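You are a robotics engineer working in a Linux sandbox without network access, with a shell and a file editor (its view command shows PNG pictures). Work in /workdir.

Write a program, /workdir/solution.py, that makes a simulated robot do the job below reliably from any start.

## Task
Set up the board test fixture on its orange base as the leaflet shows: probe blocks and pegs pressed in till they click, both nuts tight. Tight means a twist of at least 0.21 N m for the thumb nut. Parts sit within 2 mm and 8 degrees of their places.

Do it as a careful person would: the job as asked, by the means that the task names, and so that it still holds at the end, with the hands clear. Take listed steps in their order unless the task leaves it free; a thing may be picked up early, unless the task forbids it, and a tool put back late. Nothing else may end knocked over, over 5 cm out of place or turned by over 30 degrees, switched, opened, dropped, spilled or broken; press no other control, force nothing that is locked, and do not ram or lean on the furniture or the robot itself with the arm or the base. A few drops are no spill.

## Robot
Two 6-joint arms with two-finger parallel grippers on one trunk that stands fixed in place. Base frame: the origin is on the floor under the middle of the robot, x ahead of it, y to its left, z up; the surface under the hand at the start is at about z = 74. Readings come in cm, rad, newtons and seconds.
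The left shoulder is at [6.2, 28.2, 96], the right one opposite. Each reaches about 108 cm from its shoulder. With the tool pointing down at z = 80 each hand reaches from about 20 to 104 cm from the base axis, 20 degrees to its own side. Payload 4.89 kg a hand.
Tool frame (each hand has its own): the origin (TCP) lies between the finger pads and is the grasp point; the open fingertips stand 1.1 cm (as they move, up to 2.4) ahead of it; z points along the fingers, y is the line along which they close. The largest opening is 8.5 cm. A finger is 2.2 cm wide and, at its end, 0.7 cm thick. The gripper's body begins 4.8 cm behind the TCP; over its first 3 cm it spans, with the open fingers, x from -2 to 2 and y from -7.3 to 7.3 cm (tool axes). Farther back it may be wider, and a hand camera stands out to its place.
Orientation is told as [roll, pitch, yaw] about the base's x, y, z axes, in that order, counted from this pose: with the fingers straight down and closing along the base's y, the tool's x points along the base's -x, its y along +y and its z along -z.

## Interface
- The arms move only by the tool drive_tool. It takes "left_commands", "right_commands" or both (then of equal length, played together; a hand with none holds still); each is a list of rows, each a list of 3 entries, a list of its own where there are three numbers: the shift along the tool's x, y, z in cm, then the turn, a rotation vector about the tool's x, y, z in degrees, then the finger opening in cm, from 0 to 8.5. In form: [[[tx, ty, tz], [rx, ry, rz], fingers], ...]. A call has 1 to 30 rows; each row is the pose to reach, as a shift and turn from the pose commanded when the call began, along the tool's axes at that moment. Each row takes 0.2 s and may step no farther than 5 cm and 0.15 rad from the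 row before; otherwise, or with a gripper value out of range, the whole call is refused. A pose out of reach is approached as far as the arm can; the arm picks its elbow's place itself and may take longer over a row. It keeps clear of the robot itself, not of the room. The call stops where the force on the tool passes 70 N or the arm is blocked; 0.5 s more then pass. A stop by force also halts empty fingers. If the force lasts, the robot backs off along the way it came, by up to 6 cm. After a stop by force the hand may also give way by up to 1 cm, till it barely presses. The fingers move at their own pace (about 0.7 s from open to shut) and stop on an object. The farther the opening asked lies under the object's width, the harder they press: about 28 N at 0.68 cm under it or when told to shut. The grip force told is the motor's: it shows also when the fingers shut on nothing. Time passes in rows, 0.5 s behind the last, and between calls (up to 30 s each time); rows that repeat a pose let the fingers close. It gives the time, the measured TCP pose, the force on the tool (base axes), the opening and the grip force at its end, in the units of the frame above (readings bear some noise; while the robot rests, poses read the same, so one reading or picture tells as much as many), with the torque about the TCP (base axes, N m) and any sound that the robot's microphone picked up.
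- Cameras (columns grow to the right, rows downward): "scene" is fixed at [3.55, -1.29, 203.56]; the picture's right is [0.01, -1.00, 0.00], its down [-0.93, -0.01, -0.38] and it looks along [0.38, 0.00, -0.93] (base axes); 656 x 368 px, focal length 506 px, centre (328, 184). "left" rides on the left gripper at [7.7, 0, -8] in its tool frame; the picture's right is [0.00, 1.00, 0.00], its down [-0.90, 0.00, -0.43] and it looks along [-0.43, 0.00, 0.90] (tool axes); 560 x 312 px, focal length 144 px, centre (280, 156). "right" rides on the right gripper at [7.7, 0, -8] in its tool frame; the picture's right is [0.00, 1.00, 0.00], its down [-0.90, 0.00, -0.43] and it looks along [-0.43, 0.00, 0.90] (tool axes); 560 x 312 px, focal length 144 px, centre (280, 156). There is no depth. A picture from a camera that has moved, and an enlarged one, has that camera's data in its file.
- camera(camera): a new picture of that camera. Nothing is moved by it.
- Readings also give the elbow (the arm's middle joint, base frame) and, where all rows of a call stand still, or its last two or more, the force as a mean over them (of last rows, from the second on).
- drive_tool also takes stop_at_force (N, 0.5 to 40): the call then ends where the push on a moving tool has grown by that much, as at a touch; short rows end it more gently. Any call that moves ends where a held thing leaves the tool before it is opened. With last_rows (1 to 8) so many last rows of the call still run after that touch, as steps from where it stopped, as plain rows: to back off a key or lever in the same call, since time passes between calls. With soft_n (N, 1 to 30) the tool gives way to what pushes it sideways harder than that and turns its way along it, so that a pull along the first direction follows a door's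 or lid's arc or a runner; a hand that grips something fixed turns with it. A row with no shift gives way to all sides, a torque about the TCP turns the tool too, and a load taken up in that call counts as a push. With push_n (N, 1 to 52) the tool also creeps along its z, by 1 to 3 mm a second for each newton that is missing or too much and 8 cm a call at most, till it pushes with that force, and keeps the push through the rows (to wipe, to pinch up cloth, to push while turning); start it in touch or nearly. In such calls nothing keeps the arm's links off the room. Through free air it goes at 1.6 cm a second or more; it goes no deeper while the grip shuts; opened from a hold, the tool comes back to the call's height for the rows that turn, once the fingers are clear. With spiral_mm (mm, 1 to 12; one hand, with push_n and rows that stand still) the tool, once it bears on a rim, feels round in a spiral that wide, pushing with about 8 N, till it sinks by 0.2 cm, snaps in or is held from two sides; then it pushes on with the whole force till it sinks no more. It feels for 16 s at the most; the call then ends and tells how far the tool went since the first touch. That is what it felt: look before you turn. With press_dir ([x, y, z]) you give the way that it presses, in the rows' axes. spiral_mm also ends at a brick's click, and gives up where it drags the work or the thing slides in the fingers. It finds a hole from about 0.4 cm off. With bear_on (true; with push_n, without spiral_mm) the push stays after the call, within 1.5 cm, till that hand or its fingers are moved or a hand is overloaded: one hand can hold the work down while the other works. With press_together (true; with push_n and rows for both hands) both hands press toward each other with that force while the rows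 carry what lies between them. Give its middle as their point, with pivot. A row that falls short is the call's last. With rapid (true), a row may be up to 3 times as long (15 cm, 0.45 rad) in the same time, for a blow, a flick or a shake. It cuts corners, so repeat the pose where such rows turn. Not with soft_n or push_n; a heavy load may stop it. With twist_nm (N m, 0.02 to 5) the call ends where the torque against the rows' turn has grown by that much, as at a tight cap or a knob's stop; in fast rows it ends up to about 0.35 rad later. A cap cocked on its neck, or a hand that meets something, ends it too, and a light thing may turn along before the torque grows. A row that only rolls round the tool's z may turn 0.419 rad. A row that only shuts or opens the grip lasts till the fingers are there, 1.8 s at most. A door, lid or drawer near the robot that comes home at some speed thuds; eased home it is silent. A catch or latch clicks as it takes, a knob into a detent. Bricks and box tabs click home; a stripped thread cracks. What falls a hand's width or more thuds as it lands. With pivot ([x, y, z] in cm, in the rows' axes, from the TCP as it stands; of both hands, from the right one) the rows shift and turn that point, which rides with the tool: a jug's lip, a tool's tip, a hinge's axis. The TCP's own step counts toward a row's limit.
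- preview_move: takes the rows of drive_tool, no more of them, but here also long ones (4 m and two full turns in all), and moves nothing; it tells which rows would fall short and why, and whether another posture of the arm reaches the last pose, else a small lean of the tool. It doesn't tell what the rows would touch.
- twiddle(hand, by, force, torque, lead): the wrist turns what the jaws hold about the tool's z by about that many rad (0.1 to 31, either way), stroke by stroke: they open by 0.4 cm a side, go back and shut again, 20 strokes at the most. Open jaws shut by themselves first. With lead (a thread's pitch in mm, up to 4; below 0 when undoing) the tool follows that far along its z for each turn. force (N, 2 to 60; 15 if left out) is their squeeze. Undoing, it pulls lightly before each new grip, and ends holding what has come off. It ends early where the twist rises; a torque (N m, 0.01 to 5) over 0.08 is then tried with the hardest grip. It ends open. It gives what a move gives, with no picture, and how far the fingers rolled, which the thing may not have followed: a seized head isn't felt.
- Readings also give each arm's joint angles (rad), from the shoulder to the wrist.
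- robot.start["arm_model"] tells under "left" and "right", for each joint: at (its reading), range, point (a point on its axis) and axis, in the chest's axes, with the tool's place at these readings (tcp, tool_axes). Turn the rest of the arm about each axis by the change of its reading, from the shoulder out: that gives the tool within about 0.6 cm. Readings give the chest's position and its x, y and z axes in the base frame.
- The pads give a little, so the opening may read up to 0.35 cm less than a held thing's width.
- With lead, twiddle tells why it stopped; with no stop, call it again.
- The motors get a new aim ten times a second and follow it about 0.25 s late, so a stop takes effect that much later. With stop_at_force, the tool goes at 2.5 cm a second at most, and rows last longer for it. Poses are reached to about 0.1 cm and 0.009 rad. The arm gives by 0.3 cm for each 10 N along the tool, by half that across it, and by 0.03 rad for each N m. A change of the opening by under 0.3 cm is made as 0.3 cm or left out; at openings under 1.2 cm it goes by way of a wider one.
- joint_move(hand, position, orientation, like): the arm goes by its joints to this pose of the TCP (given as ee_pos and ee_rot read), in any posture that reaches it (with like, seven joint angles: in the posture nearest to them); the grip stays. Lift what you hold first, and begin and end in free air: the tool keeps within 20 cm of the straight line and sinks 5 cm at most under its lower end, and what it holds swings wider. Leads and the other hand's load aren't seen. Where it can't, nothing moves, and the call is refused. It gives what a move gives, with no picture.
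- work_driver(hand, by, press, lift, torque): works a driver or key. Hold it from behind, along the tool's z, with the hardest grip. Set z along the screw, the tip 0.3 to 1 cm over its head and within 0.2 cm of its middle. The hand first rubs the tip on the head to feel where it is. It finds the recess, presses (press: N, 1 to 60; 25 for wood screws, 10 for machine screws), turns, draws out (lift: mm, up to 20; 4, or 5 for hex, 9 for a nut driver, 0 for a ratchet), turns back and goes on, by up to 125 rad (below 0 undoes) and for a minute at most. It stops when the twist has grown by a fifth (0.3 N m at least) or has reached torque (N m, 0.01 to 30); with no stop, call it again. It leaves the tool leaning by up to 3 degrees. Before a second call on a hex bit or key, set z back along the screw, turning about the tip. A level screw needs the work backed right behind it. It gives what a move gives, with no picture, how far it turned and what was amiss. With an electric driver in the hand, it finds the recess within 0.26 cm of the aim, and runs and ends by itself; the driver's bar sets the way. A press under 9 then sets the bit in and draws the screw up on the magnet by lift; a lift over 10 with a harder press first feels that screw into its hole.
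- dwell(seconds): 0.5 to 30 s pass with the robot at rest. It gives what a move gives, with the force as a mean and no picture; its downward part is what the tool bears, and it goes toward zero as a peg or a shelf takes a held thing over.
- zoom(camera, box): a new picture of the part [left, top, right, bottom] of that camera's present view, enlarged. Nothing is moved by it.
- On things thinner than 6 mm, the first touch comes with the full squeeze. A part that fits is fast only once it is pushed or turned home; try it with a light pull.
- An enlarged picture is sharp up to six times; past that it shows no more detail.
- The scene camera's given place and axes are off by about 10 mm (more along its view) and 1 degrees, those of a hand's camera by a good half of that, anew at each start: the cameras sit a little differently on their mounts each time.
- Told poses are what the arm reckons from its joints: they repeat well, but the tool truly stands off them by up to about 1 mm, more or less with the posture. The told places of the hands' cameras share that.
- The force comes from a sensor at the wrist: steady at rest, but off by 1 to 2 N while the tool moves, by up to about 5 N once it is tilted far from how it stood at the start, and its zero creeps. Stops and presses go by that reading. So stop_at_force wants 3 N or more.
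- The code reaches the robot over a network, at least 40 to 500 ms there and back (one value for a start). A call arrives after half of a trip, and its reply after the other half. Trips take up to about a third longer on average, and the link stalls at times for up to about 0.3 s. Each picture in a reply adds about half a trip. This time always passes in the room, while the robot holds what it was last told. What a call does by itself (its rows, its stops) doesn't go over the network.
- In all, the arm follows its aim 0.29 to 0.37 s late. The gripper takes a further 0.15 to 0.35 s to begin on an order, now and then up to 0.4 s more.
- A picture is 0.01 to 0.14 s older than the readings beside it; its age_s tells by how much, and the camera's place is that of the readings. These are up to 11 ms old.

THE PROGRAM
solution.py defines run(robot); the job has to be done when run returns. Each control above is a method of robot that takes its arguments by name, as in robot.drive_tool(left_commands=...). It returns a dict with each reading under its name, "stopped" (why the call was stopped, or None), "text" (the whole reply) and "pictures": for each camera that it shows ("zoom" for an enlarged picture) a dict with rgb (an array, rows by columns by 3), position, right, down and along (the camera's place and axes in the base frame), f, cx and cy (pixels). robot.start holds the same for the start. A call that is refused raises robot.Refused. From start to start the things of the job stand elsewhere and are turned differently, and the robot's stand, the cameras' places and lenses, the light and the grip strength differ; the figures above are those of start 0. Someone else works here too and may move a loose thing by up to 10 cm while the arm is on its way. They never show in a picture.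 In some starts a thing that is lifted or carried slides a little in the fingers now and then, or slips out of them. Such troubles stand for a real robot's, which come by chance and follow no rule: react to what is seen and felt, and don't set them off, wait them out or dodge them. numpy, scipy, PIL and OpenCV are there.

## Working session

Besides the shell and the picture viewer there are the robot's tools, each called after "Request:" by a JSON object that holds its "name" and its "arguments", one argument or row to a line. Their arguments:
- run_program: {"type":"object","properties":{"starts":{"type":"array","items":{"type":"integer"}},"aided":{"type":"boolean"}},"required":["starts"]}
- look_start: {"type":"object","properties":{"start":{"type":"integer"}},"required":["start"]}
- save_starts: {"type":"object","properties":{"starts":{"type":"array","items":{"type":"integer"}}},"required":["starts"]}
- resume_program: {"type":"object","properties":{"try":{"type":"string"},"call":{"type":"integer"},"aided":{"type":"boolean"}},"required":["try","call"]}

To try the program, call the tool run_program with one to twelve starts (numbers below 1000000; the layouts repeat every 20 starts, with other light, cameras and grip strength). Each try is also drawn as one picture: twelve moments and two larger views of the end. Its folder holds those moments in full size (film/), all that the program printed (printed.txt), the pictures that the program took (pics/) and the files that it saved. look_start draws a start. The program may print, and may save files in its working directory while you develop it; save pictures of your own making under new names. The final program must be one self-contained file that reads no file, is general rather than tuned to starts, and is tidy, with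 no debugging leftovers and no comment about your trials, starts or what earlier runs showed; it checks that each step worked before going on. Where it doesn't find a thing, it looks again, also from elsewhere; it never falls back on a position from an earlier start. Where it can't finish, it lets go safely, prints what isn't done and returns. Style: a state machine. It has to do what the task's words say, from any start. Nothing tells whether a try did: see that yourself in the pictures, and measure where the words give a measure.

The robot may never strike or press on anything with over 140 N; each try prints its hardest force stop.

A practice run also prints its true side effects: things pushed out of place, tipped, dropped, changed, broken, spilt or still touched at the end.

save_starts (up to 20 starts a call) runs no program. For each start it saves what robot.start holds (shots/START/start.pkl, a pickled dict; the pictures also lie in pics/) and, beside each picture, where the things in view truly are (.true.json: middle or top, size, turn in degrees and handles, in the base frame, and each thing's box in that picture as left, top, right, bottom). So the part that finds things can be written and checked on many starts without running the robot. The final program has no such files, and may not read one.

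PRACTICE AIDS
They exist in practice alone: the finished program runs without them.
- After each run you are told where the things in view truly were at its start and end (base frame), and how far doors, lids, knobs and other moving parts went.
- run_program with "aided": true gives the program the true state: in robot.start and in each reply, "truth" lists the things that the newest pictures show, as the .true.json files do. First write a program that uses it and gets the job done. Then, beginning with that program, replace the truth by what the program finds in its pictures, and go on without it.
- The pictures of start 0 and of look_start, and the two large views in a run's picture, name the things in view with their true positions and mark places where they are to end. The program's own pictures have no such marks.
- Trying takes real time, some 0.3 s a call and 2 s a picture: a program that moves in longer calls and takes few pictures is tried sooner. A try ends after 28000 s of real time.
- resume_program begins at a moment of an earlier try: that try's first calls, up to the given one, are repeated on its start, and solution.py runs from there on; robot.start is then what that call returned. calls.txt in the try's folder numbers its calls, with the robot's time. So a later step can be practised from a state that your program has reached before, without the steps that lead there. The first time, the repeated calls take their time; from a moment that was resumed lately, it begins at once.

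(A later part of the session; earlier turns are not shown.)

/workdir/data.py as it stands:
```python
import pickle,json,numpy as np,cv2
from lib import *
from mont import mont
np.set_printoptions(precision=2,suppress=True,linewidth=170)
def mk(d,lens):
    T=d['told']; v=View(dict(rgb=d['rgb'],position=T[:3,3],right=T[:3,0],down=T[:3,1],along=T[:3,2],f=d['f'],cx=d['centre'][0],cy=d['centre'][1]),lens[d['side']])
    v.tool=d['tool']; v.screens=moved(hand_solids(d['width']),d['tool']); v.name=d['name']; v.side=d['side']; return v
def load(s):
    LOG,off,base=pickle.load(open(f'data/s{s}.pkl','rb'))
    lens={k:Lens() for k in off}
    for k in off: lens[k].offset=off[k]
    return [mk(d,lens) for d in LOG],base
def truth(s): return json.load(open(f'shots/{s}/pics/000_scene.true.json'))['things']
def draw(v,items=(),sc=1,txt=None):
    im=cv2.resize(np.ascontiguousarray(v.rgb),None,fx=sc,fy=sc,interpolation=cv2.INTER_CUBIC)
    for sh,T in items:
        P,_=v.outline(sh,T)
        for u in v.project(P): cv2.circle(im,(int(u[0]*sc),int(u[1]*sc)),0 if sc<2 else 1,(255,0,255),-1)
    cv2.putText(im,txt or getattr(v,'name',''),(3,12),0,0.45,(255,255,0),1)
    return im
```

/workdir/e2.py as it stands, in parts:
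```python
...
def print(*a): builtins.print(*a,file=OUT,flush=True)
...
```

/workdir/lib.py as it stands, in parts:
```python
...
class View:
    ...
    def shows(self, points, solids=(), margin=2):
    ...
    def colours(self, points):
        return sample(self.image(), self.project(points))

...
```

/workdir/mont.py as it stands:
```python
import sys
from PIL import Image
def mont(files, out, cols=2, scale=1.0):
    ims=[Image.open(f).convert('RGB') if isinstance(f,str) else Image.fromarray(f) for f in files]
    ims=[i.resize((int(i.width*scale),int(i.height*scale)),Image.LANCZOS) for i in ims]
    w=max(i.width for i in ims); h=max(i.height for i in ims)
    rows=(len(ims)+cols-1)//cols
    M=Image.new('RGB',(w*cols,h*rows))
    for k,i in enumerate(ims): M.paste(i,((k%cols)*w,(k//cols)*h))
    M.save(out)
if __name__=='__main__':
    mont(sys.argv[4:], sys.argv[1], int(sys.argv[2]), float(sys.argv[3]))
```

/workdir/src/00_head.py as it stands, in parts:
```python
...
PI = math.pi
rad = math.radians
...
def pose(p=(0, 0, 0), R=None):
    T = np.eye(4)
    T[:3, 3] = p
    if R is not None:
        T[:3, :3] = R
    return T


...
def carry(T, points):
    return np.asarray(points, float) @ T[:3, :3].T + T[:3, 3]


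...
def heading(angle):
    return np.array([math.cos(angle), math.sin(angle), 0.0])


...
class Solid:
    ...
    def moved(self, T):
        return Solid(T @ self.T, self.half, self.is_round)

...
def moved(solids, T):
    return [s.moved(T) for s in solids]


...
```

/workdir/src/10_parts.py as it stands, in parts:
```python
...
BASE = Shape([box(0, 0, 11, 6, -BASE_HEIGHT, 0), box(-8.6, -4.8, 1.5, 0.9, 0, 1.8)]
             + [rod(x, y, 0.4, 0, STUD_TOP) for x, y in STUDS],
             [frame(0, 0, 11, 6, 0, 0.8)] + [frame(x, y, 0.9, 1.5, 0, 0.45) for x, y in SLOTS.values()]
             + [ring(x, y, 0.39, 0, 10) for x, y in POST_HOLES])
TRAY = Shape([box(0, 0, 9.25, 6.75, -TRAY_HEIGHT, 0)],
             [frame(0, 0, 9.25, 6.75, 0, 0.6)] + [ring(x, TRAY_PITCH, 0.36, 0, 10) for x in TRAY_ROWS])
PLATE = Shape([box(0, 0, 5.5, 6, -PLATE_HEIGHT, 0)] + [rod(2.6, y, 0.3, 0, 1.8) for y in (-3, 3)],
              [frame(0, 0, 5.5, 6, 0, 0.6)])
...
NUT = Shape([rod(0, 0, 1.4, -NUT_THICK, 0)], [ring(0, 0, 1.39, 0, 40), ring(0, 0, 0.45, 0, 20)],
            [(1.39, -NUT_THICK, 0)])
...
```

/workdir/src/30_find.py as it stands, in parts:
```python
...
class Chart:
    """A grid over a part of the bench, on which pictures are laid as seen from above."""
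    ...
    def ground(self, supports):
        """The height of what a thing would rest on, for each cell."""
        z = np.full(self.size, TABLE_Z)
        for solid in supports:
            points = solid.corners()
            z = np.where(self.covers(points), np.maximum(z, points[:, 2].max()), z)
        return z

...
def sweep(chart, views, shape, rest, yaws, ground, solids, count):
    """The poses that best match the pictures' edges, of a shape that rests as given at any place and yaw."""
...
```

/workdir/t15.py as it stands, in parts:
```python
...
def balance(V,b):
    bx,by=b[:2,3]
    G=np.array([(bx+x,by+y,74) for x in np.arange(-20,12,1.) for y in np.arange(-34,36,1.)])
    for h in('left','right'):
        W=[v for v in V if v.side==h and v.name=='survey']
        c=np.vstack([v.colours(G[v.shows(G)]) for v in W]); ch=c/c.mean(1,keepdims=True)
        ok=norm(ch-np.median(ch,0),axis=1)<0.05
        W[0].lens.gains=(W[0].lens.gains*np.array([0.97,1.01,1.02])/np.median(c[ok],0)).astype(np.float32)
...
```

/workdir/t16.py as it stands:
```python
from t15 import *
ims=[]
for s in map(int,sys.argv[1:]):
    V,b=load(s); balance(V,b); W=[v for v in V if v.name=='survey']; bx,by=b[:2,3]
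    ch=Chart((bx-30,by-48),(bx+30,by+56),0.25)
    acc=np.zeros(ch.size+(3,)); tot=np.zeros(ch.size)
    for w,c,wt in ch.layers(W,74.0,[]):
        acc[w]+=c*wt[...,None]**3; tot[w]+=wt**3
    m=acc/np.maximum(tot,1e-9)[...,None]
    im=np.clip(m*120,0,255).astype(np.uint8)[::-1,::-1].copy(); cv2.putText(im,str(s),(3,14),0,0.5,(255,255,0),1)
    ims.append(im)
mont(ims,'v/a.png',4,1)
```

```bash
cd /workdir && cat x6.py x7.py; cat sh.py; ls v | head -50; cat shots/0/pics/*scene*.true.json | head -c 3500
```

```text
def go(robot):
    L,R,base=arms(robot)
    a=R
    L.go(pose((50,36,103),hand_turn(0)))
    pt=around(carry(base,(9.2,0,7.5)),2.5)
    for i in range(4):
        a.settle(pose((63.64,-11.17,a.T[2,3]),hand_turn(0)))
        r=robot.twiddle(hand='right',by=15,lead=1.0,torque=0.3); a.note(r); a.aim=a.T; a.opening=a.width; st(a,'twiddle'); say(a.reply['right_ee_rot'], {k:v for k,v in r.items() if not k.startswith(('left','right','chest','text'))})
        v=keep('tw',a.look(pt),a)
        n,sh=fit([v],NUT,flat(63.64,-11.17,85.0),(0,0,1,0,0,0),reaches=(0.4,0.25,0.12,0.06)); say(P(n),sh)
        if r['stopped']: break
    a.settle(pose((63.64,-11.17,a.T[2,3]),hand_turn(0)))
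    a.grip(0); st(a,'grip')
    T=a.aim
    for ang in np.arange(1,12)*0.015:
        a.drive([T@pose((0,0,0),turn_z(ang))]*3); st(a,f'{ang:.3f} {a.reply["right_ee_rot"][2]}')
        if abs(a.reply['right_ft_torque'][2])>0.33: break
    a.grip(4.2)
    a.go(shifted(a.T,(0,0,8)))
def go(robot):
    L,R,base=arms(robot)
    a=R
    BR=base@pose((0,0,6.2))
    for tq in (0.3,0.36,0.44,0.55,0.7,0.9):
        a.settle(pose((63.6,-11.18,85.9),hand_turn(0)))
        r=robot.twiddle(hand='right',by=1.0,lead=1.0,torque=tq); a.note(r); a.aim=a.T; a.opening=a.width; st(a,f'twiddle {tq}'); say(a.reply['right_ee_rot'])
        a.go(pose((63.6,-11.18,94),hand_turn(0)))
        v=keep('tw',a.look(basepts(BR)),a)
        n,sh=fit([v],BRIDGE,BR,ON_LEVEL,reaches=(1,0.6,0.4,0.25,0.12,0.06)); say(P(n),sh)
        if abs(yaw_of(n)-yaw_of(BR))>0.1 or 'crack' in r['text']: break
import sys,pickle,glob,numpy as np,cv2
from mont import mont
run=sorted(glob.glob(f'runs/{int(sys.argv[1]):03d}_*'))[0] if sys.argv[1].isdigit() else sys.argv[1]
LOG=pickle.load(open(run+'/log.pkl','rb'))
if isinstance(LOG,tuple): LOG=LOG[0]
cols=int(sys.argv[2]); sc=float(sys.argv[3])
sel=sys.argv[4:]
ims=[]
for k,d in enumerate(LOG):
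    if not sel or str(k) in sel or d['name'] in sel or any('-' in s and s[0].isdigit() and int(s.split('-')[0])<=k<=int(s.split('-')[1]) for s in sel):
        im=np.ascontiguousarray(d['rgb']).copy(); cv2.putText(im,f"{k} {d['name']}",(3,14),0,0.55,(255,255,0),1); ims.append(im)
print(len(LOG),len(ims)); mont(ims,'v/a.png',cols,sc)
a.png
b.png
c.png
{"time_s": 0.0, "things": [{"name": "fixture base", "centre": [63.7, -2.0, 79.6], "size": [22.0, 12.0, 11.2], "yaw": -90.0, "tilt": 0, "foot_top_z": [74.0, 85.2], "box": [282, 138, 364, 183]}, {"name": "support post", "centre": [53.8, 20.5, 79.0], "size": [1.3, 1.3, 4.4], "yaw": -90.0, "tilt": 0, "foot_top_z": [76.8, 81.2], "box": [234, 183, 240, 191]}, {"name": "support post", "centre": [58.4, 20.5, 79.0], "size": [1.3, 1.3, 4.4], "yaw": -90.0, "tilt": 0, "foot_top_z": [76.8, 81.2], "box": [236, 167, 242, 175]}, {"name": "support post", "centre": [63.0, 20.5, 79.0], "size": [1.3, 1.3, 4.4], "yaw": -90.0, "tilt": 0, "foot_top_z": [76.8, 81.2], "box": [237, 151, 243, 159]}, {"name": "support post", "centre": [67.6, 20.5, 79.0], "size": [1.3, 1.3, 4.4], "yaw": -90.0, "tilt": 0, "foot_top_z": [76.8, 81.2], "box": [239, 136, 244, 144]}, {"name": "main board", "centre": [69.5, -24.6, 76.4], "size": [13.6, 5.6, 1.5], "yaw": 158.0, "tilt": 14, "foot_top_z": [74.0, 78.8], "box": [387, 125, 420, 165]}, {"name": "pressure bridge", "centre": [44.9, -2.3, 76.3], "size": [21.2, 5.2, 1.0], "yaw": -87.0, "tilt": 0, "foot_top_z": [75.8, 76.8], "box": [283, 213, 364, 236]}, {"name": "spacer sleeve", "centre": [77.4, -6.2, 76.6], "size": [1.8, 1.8, 5.2], "yaw": -59.0, "tilt": 0, "foot_top_z": [74.0, 79.2], "box": [336, 109, 343, 123]}, {"name": "spacer sleeve", "centre": [43.4, -24.1, 76.6], "size": [1.8, 1.8, 5.2], "yaw": 101.0, "tilt": 0, "foot_top_z":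 [74.0, 79.2], "box": [402, 225, 412, 238]}, {"name": "blue probe block", "centre": [53.8, 16.0, 78.7], "size": [1.3, 2.4, 3.3], "yaw": -90.0, "tilt": 0, "foot_top_z": [77.0, 80.3], "box": [251, 182, 258, 193]}, {"name": "red probe block", "centre": [58.4, 16.0, 78.7], "size": [1.3, 2.4, 3.3], "yaw": -90.0, "tilt": 0, "foot_top_z": [77.0, 80.3], "box": [253, 166, 259, 177]}, {"name": "green probe block", "centre": [63.0, 16.0, 78.7], "size": [1.3, 2.4, 3.3], "yaw": -90.0, "tilt": 0, "foot_top_z": [77.0, 80.3], "box": [254, 151, 260, 161]}, {"name": "yellow probe block", "centre": [67.6, 16.0, 78.7], "size": [1.3, 2.4, 3.3], "yaw": -90.0, "tilt": 0, "foot_top_z": [77.0, 80.3], "box": [255, 136, 261, 146]}, {"name": "pressure peg", "centre": [53.5, 9.5, 74.6], "size": [1.4, 1.4, 5.0], "yaw": 61.0, "tilt": 83, "foot_top_z": [73.6, 75.6], "box": [272, 191, 289, 201]}, {"name": "pressure peg", "centre": [47.1, 16.4, 74.6], "size": [1.4, 1.4, 5.0], "yaw": 114.0, "tilt": 83, "foot_top_z": [73.6, 75.6], "box": [244, 211, 263, 221]}, {"name": "pressure peg", "centre": [75.2, 20.0, 74.6], "size": [1.4, 1.4, 5.0], "yaw": -150.0, "tilt": 83, "foot_top_z": [73.6, 75.6], "box": [242, 116, 252, 132]}]}
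```

```bash
cd /workdir && python t16.py 0 1 2 3 4 5 6 7 8 9 10 11 && cp v/a.png v/b.png && python t16.py 12 13 14 15 16 17 18 19
```

```text
(no output)
```

View /workdir/v/b.png

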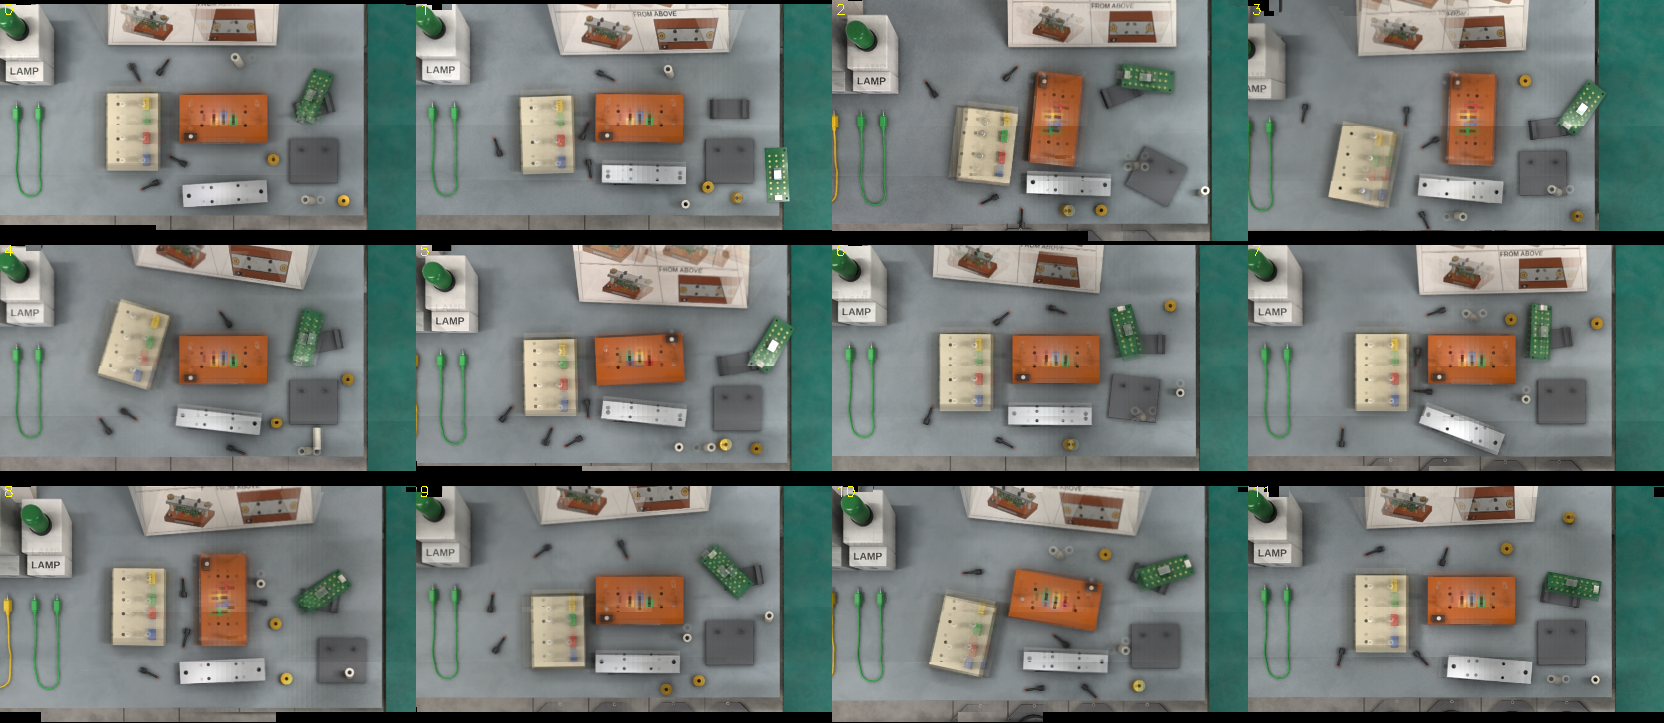

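View /workdir/v/a.png

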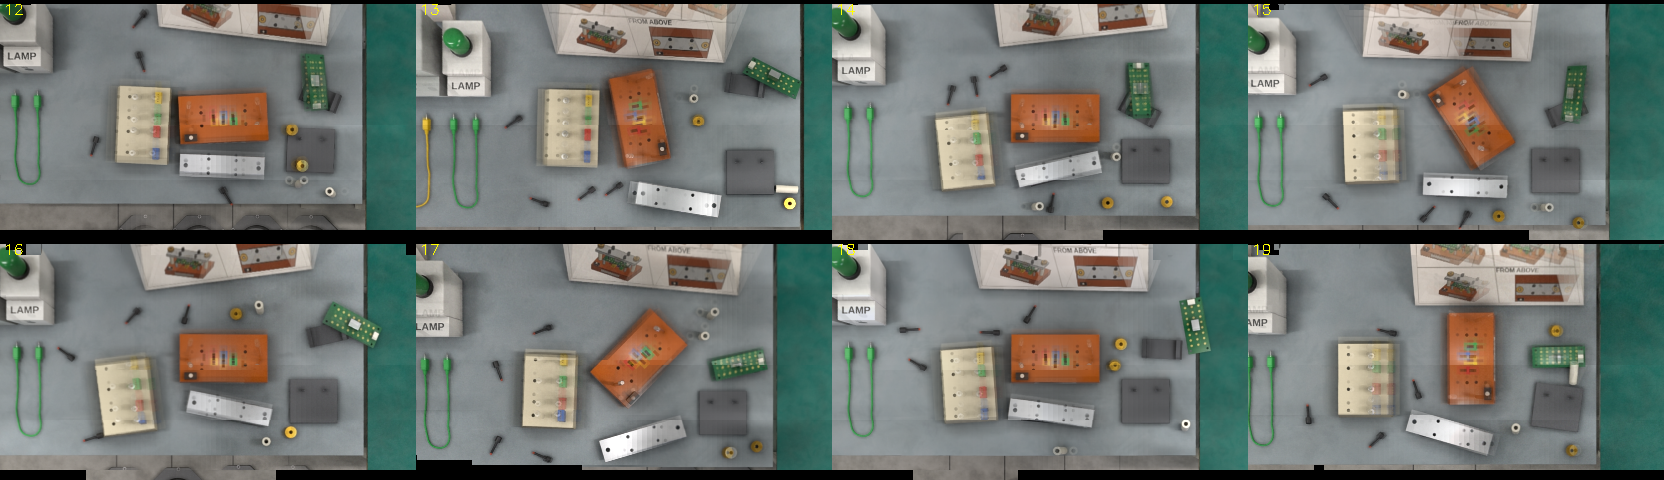

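```bash
cd /workdir && for r in 009 010 011 012 013 014; do python - <<E
import pickle,glob
for f in glob.glob('runs/${r}_*/log.pkl'):
    L=pickle.load(open(f,'rb')); print(f,[d['name'] for d in L])
E
done; ls runs/013_start0 runs/013_start0/film
```

```text
runs/009_start0/log.pkl ['hover', 'base', 'pre', 'after', 'hover', 'base', 'pre', 'after', 'hover', 'base', 'pre', 'after', 'hover']
runs/010_start0/log.pkl ['hover', 'lifted', 'carried', 'base', 'after', 'hover', 'lifted', 'carried', 'base', 'after', 'hover', 'lifted', 'carried', 'base', 'after', 'hover', 'lifted', 'carried', 'base', 'after', 'hover', 'grip', 'lifted', 'base', 'pre', 'after']
runs/011_start0/log.pkl ['hover', 'lifted', 'carried', 'base', 'pre']
runs/012_start0/log.pkl ['side', 'side']
runs/013_start0/log.pkl ['hover', 'lifted', 'carried', 'base', 'pre', 'after', 'hover', 'lifted', 'base', 'carried', 'pre', 'after']
runs/014_start0/log.pkl ['hover', 'lifted', 'base', 'pre', 'on', 'side', 'tw', 'side', 'tw', 'side', 'tw', 'side']
runs/013_start0:
calls.txt
film
film.png
log.pkl
log.txt
pics
printed.txt
solution.py

runs/013_start0/film:
00_284s.png
01_284s.png
02_316s.png
03_316s.png
04_335s.png
05_335s.png
06_356s.png
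07_356s.png
08_376s.png
09_376s.png
10_382s.png
11_382s.png
```

```bash
cd /workdir && python sh.py 10 4 0.7 0 1 2 3 4 20 21 22 23 24 25 && cp v/a.png v/b.png && python sh.py 13 4 0.7
```

```text
26 11
12 12
```

View /workdir/v/b.png

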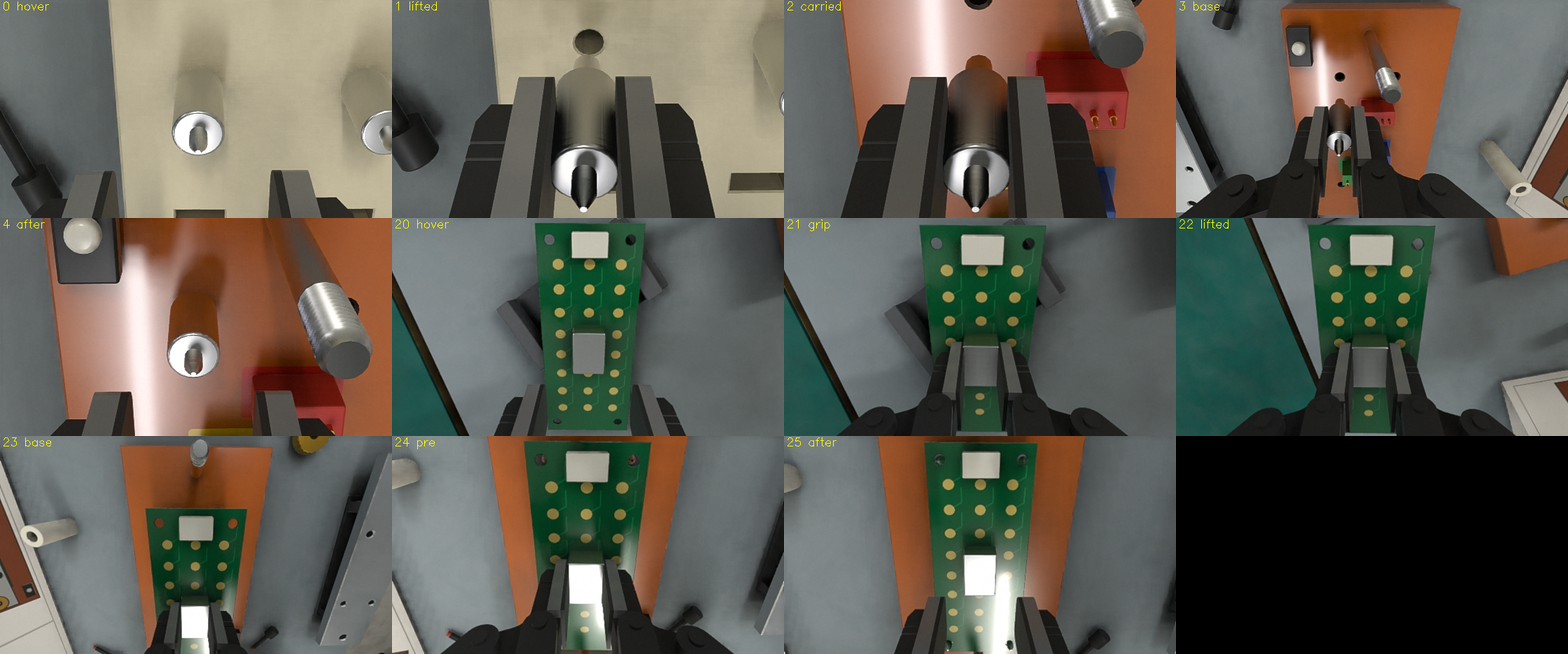

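View /workdir/v/a.png

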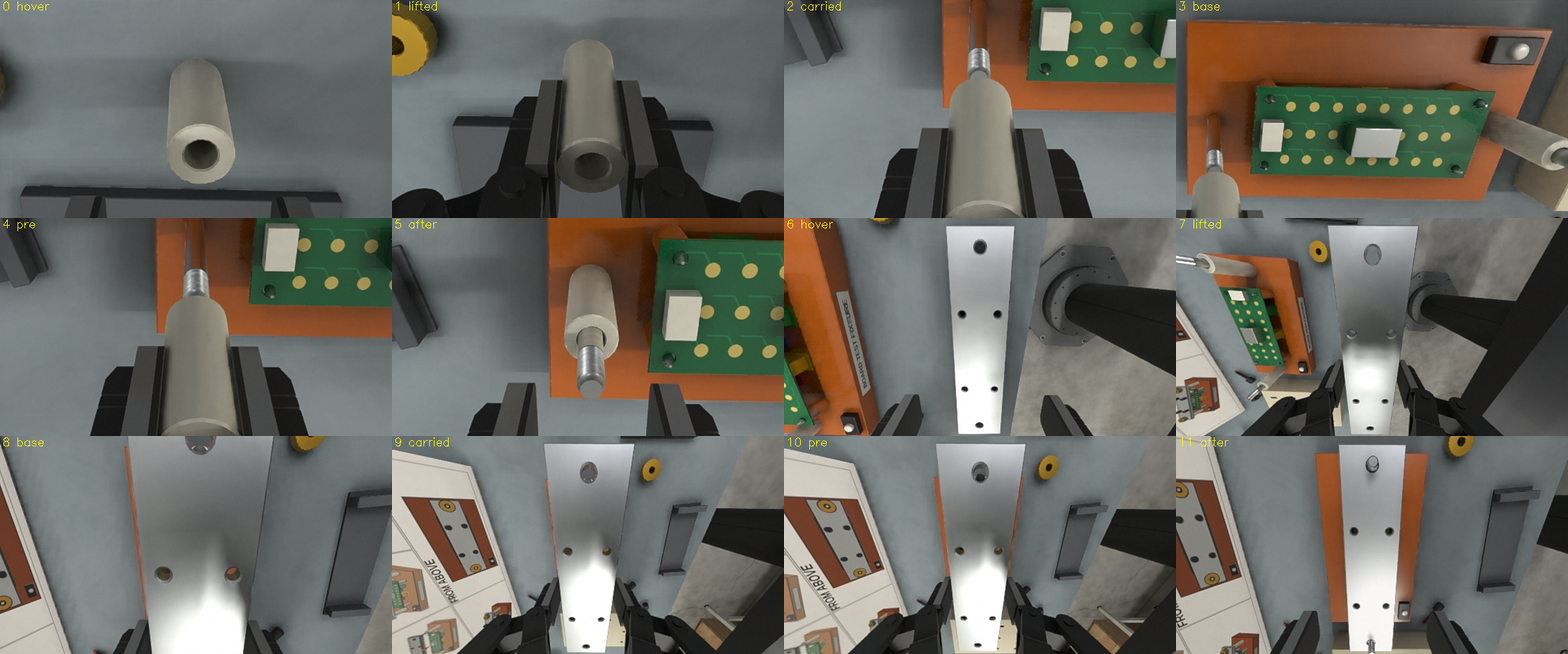

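```bash
cd /workdir && python - <<E
import pickle,glob
L=pickle.load(open('runs/008_start0/log.pkl','rb')); 
if isinstance(L,tuple): L=L[0]
print([(k,d['name']) for k,d in enumerate(L)])
E
ls runs/009_start0/film runs/008_start0/film; python sh.py 8 4 0.7 0-11
```

```text
[(0, 'hover'), (1, 'gripped'), (2, 'base'), (3, 'pre'), (4, 'in'), (5, 'after'), (6, 'hover'), (7, 'gripped'), (8, 'base'), (9, 'pre'), (10, 'in'), (11, 'after'), (12, 'hover'), (13, 'gripped'), (14, 'base'), (15, 'pre'), (16, 'in'), (17, 'after'), (18, 'hover'), (19, 'gripped'), (20, 'base'), (21, 'pre'), (22, 'in'), (23, 'after')]
runs/008_start0/film:
00_0s.png
01_11s.png
02_23s.png
03_35s.png
04_45s.png
05_56s.png
06_68s.png
07_81s.png
08_92s.png
09_103s.png
10_116s.png
11_129s.png

runs/009_start0/film:
00_0s.png
01_18s.png
02_35s.png
03_50s.png
04_68s.png
05_86s.png
06_98s.png
07_116s.png
08_137s.png
09_162s.png
10_191s.png
11_215s.png
24 12
```

View /workdir/v/a.png

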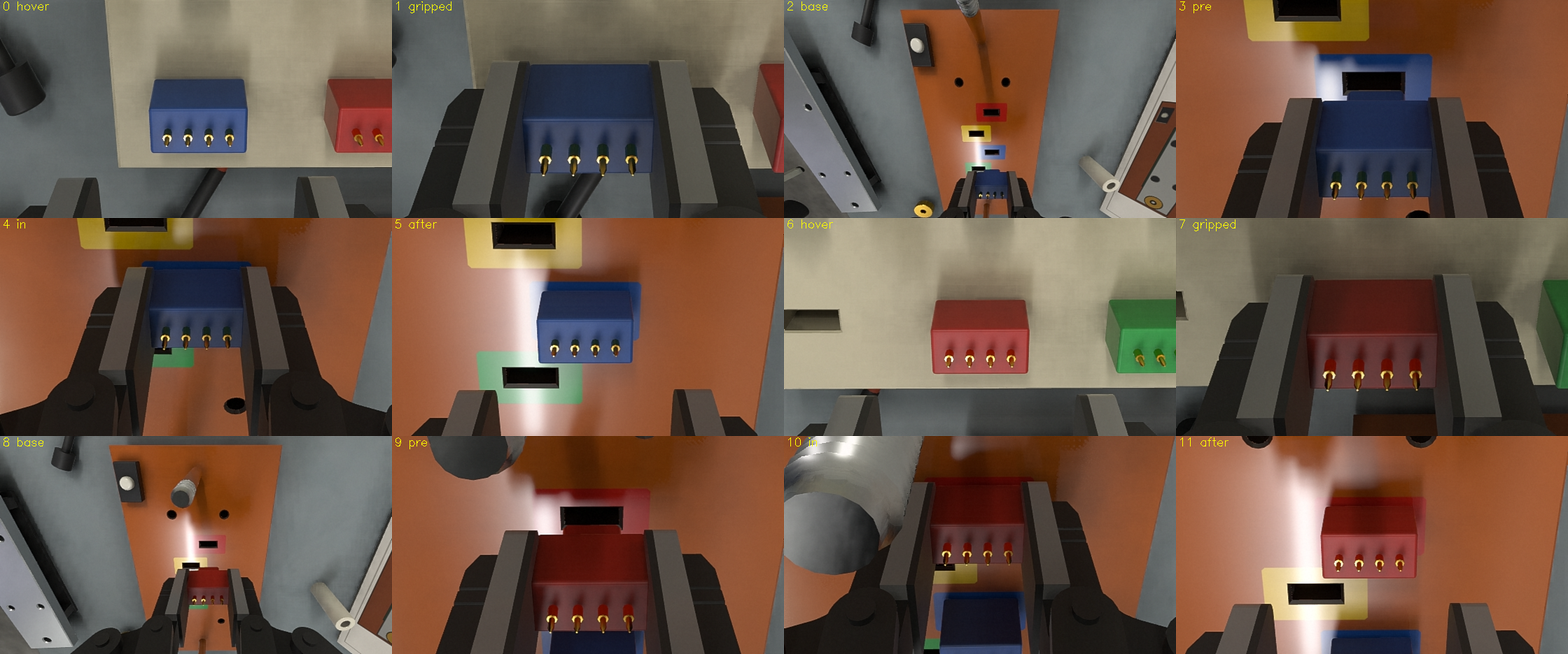

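```bash
cd /workdir && cat > t18.py <<'E'
from t15 import *
def hsv(c): return cv2.cvtColor(np.maximum(c,1e-4).astype(np.float32).reshape(1,-1,3),cv2.COLOR_RGB2HSV).reshape(-1,3)
def col(W,P,sol):
    cs=[v.colours(P[v.shows(P,sol)]).mean(0) for v in W if v.shows(P,sol).any()]
    h=hsv(np.array(cs)); m=np.median(h,0); return '%3.0f/%.2f/%.2f'%tuple(m)
for s in range(20):
    V,b=load(s); balance(V,b); W=[v for v in V if v.name=='survey']; bx,by=b[:2,3]
    ch=Chart((bx-32,by-48),(bx+26,by+50)); sol=moved(BASE.solids,b); tr=truth(s)
    g=ch.ground([]); out=[]
    tray=sweep(ch,W,TRAY,pose((0,0,3.9)),np.arange(0,2*PI,rad(3)),g,sol,1)[0][1]
    out.append('tray '+col(W,carry(tray,[(0,2.3,0),(4,2.3,0)]),sol))
    plate=sweep(ch,W,PLATE,pose((0,0,.8)),np.arange(0,PI,rad(3)),g,sol,1)[0][1]
    out.append('plate '+col(W,carry(plate,[(0,0,0),(0,3,0)]),sol))
    for nm,pt in (('peg',None),('sleeve',(0,0,0)),('bridge',(0,0,0.5)),('post',(0,0,1.2))):
        for t in tr:
            if nm in t['name']:
                c=np.array(t['centre'])
                P=c+(-1.8*heading(rad(t['yaw']))+[0,0,.2] if pt is None else pt)
                out.append(nm+' '+col(W,P[None],sol)); break
    n=sweep(ch,W,NUT,pose((0,0,1.4)),[0],g,sol,1)[0][1]
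    out.append('nut '+col(W,carry(n,[(0.9,0,0),(-.9,0,0)]),sol))
    out.append('sw '+col(W,carry(b,[(-8.6+1,-4.8,1.0)]),[]))
    print(s,' '.join(out))
E
python t18.py
```

```text
0 tray  41/0.19/1.88 plate 239/0.02/0.66 peg 261/0.01/0.44 sleeve  38/0.13/1.37 bridge 144/0.03/1.89 post  33/0.03/1.18 nut  47/0.58/2.18 sw  28/0.07/0.49
1 tray  42/0.19/1.79 plate 226/0.02/0.81 peg 251/0.02/0.45 sleeve  42/0.12/1.27 bridge 196/0.02/1.51 post 156/0.02/1.35 nut 110/0.42/1.84 sw 173/0.06/0.51
2 tray  41/0.21/1.83 plate 212/0.04/0.92 peg 153/0.04/0.42 sleeve  48/0.11/1.18 bridge 145/0.02/1.13 post  42/0.06/1.07 nut  42/0.80/0.84 sw  42/0.04/0.41
3 tray  42/0.20/1.70 plate 221/0.02/0.76 peg 327/0.02/0.50 sleeve  48/0.12/1.65 bridge  97/0.01/1.87 post  36/0.04/1.39 nut  58/0.44/1.97 sw  44/0.03/0.36
4 tray  41/0.20/1.71 plate 214/0.03/0.71 peg 164/0.02/0.45 sleeve  40/0.12/1.85 bridge 228/0.01/1.96 post  35/0.02/1.15 nut  42/0.75/1.84 sw  17/0.11/0.50
5 tray  40/0.21/1.91 plate 227/0.03/0.88 peg  53/0.04/0.43 sleeve  45/0.14/1.09 bridge 249/0.01/1.79 post  41/0.03/1.04 nut  45/0.57/2.23 sw  23/0.06/0.53
6 tray  43/0.19/1.90 plate 213/0.02/0.70 peg  23/0.03/0.58 sleeve  46/0.12/1.30 bridge 215/0.01/1.86 post  36/0.06/1.13 nut  73/0.26/2.20 sw  35/0.05/0.43
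7 tray  43/0.21/1.86 plate 228/0.01/0.79 peg  25/0.09/0.43 sleeve  36/0.15/1.26 bridge 207/0.01/1.99 post  35/0.05/1.29 nut  41/0.77/1.68 sw  23/0.07/0.48
8 tray  41/0.19/1.82 plate 240/0.02/0.94 peg  33/0.04/0.49 sleeve  43/0.14/0.98 bridge 113/0.01/1.87 post  40/0.03/1.18 nut  45/0.68/2.09 sw  26/0.05/0.43
9 tray  42/0.20/1.72 plate 240/0.02/0.80 peg  28/0.03/0.46 sleeve  46/0.14/1.09 bridge 132/0.03/1.67 post  37/0.02/1.15 nut  44/0.70/2.02 sw  15/0.06/0.45
10 tray  43/0.19/1.78 plate 216/0.02/0.75 peg  18/0.07/0.36 sleeve  41/0.13/1.30 bridge 148/0.02/1.85 post  51/0.03/1.05 nut  50/0.63/1.71 sw  18/0.11/0.51
11 tray  43/0.20/1.81 plate 226/0.02/0.76 peg 187/0.02/0.53 sleeve  52/0.25/0.64 bridge 198/0.01/2.18 post  28/0.04/1.16 nut  41/0.77/1.35 sw 186/0.03/0.48
12 tray  41/0.20/1.73 plate 243/0.02/0.71 peg  29/0.03/0.54 sleeve  44/0.12/1.33 bridge 142/0.02/1.38 post  27/0.04/1.09 nut  42/0.75/1.14 sw  20/0.07/0.48
13 tray  41/0.20/1.76 plate 220/0.02/0.91 peg 291/0.02/0.46 sleeve  41/0.14/1.15 bridge 131/0.01/1.90 post  40/0.05/1.19 nut  46/0.66/2.80 sw  24/0.10/0.50
14 tray  43/0.19/1.78 plate 224/0.02/0.64 peg  70/0.03/0.53 sleeve  41/0.12/0.97 bridge 160/0.02/1.55 post  27/0.02/1.23 nut  72/0.40/2.06 sw  20/0.16/0.47
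15 tray  42/0.19/1.79 plate 245/0.02/0.70 peg 210/0.01/0.47 sleeve  40/0.13/1.27 bridge 233/0.02/1.97 post  44/0.03/1.27 nut  65/0.47/1.90 sw  35/0.04/0.52
16 tray  43/0.19/1.85 plate 236/0.02/0.68 peg  42/0.03/0.39 sleeve  40/0.13/1.30 bridge 213/0.02/1.57 post  34/0.05/1.24 nut  43/0.73/2.30 sw  15/0.10/0.46
17 tray  41/0.20/1.78 plate 232/0.03/0.82 peg  76/0.02/0.44 sleeve  44/0.12/0.99 bridge 223/0.01/1.90 post  32/0.07/1.14 nut  46/0.45/1.68 sw  18/0.05/0.43
18 tray  42/0.18/1.79 plate 245/0.02/0.77 peg 125/0.01/0.52 sleeve  46/0.12/1.38 bridge 171/0.02/1.49 post  44/0.04/1.13 nut  42/0.75/1.54 sw  21/0.06/0.47
19 tray  43/0.19/1.85 plate 239/0.03/0.80 peg  23/0.03/0.48 sleeve  39/0.10/2.13 bridge 193/0.00/1.89 post  47/0.03/1.19 nut  55/0.45/1.88 sw  17/0.15/0.52
```

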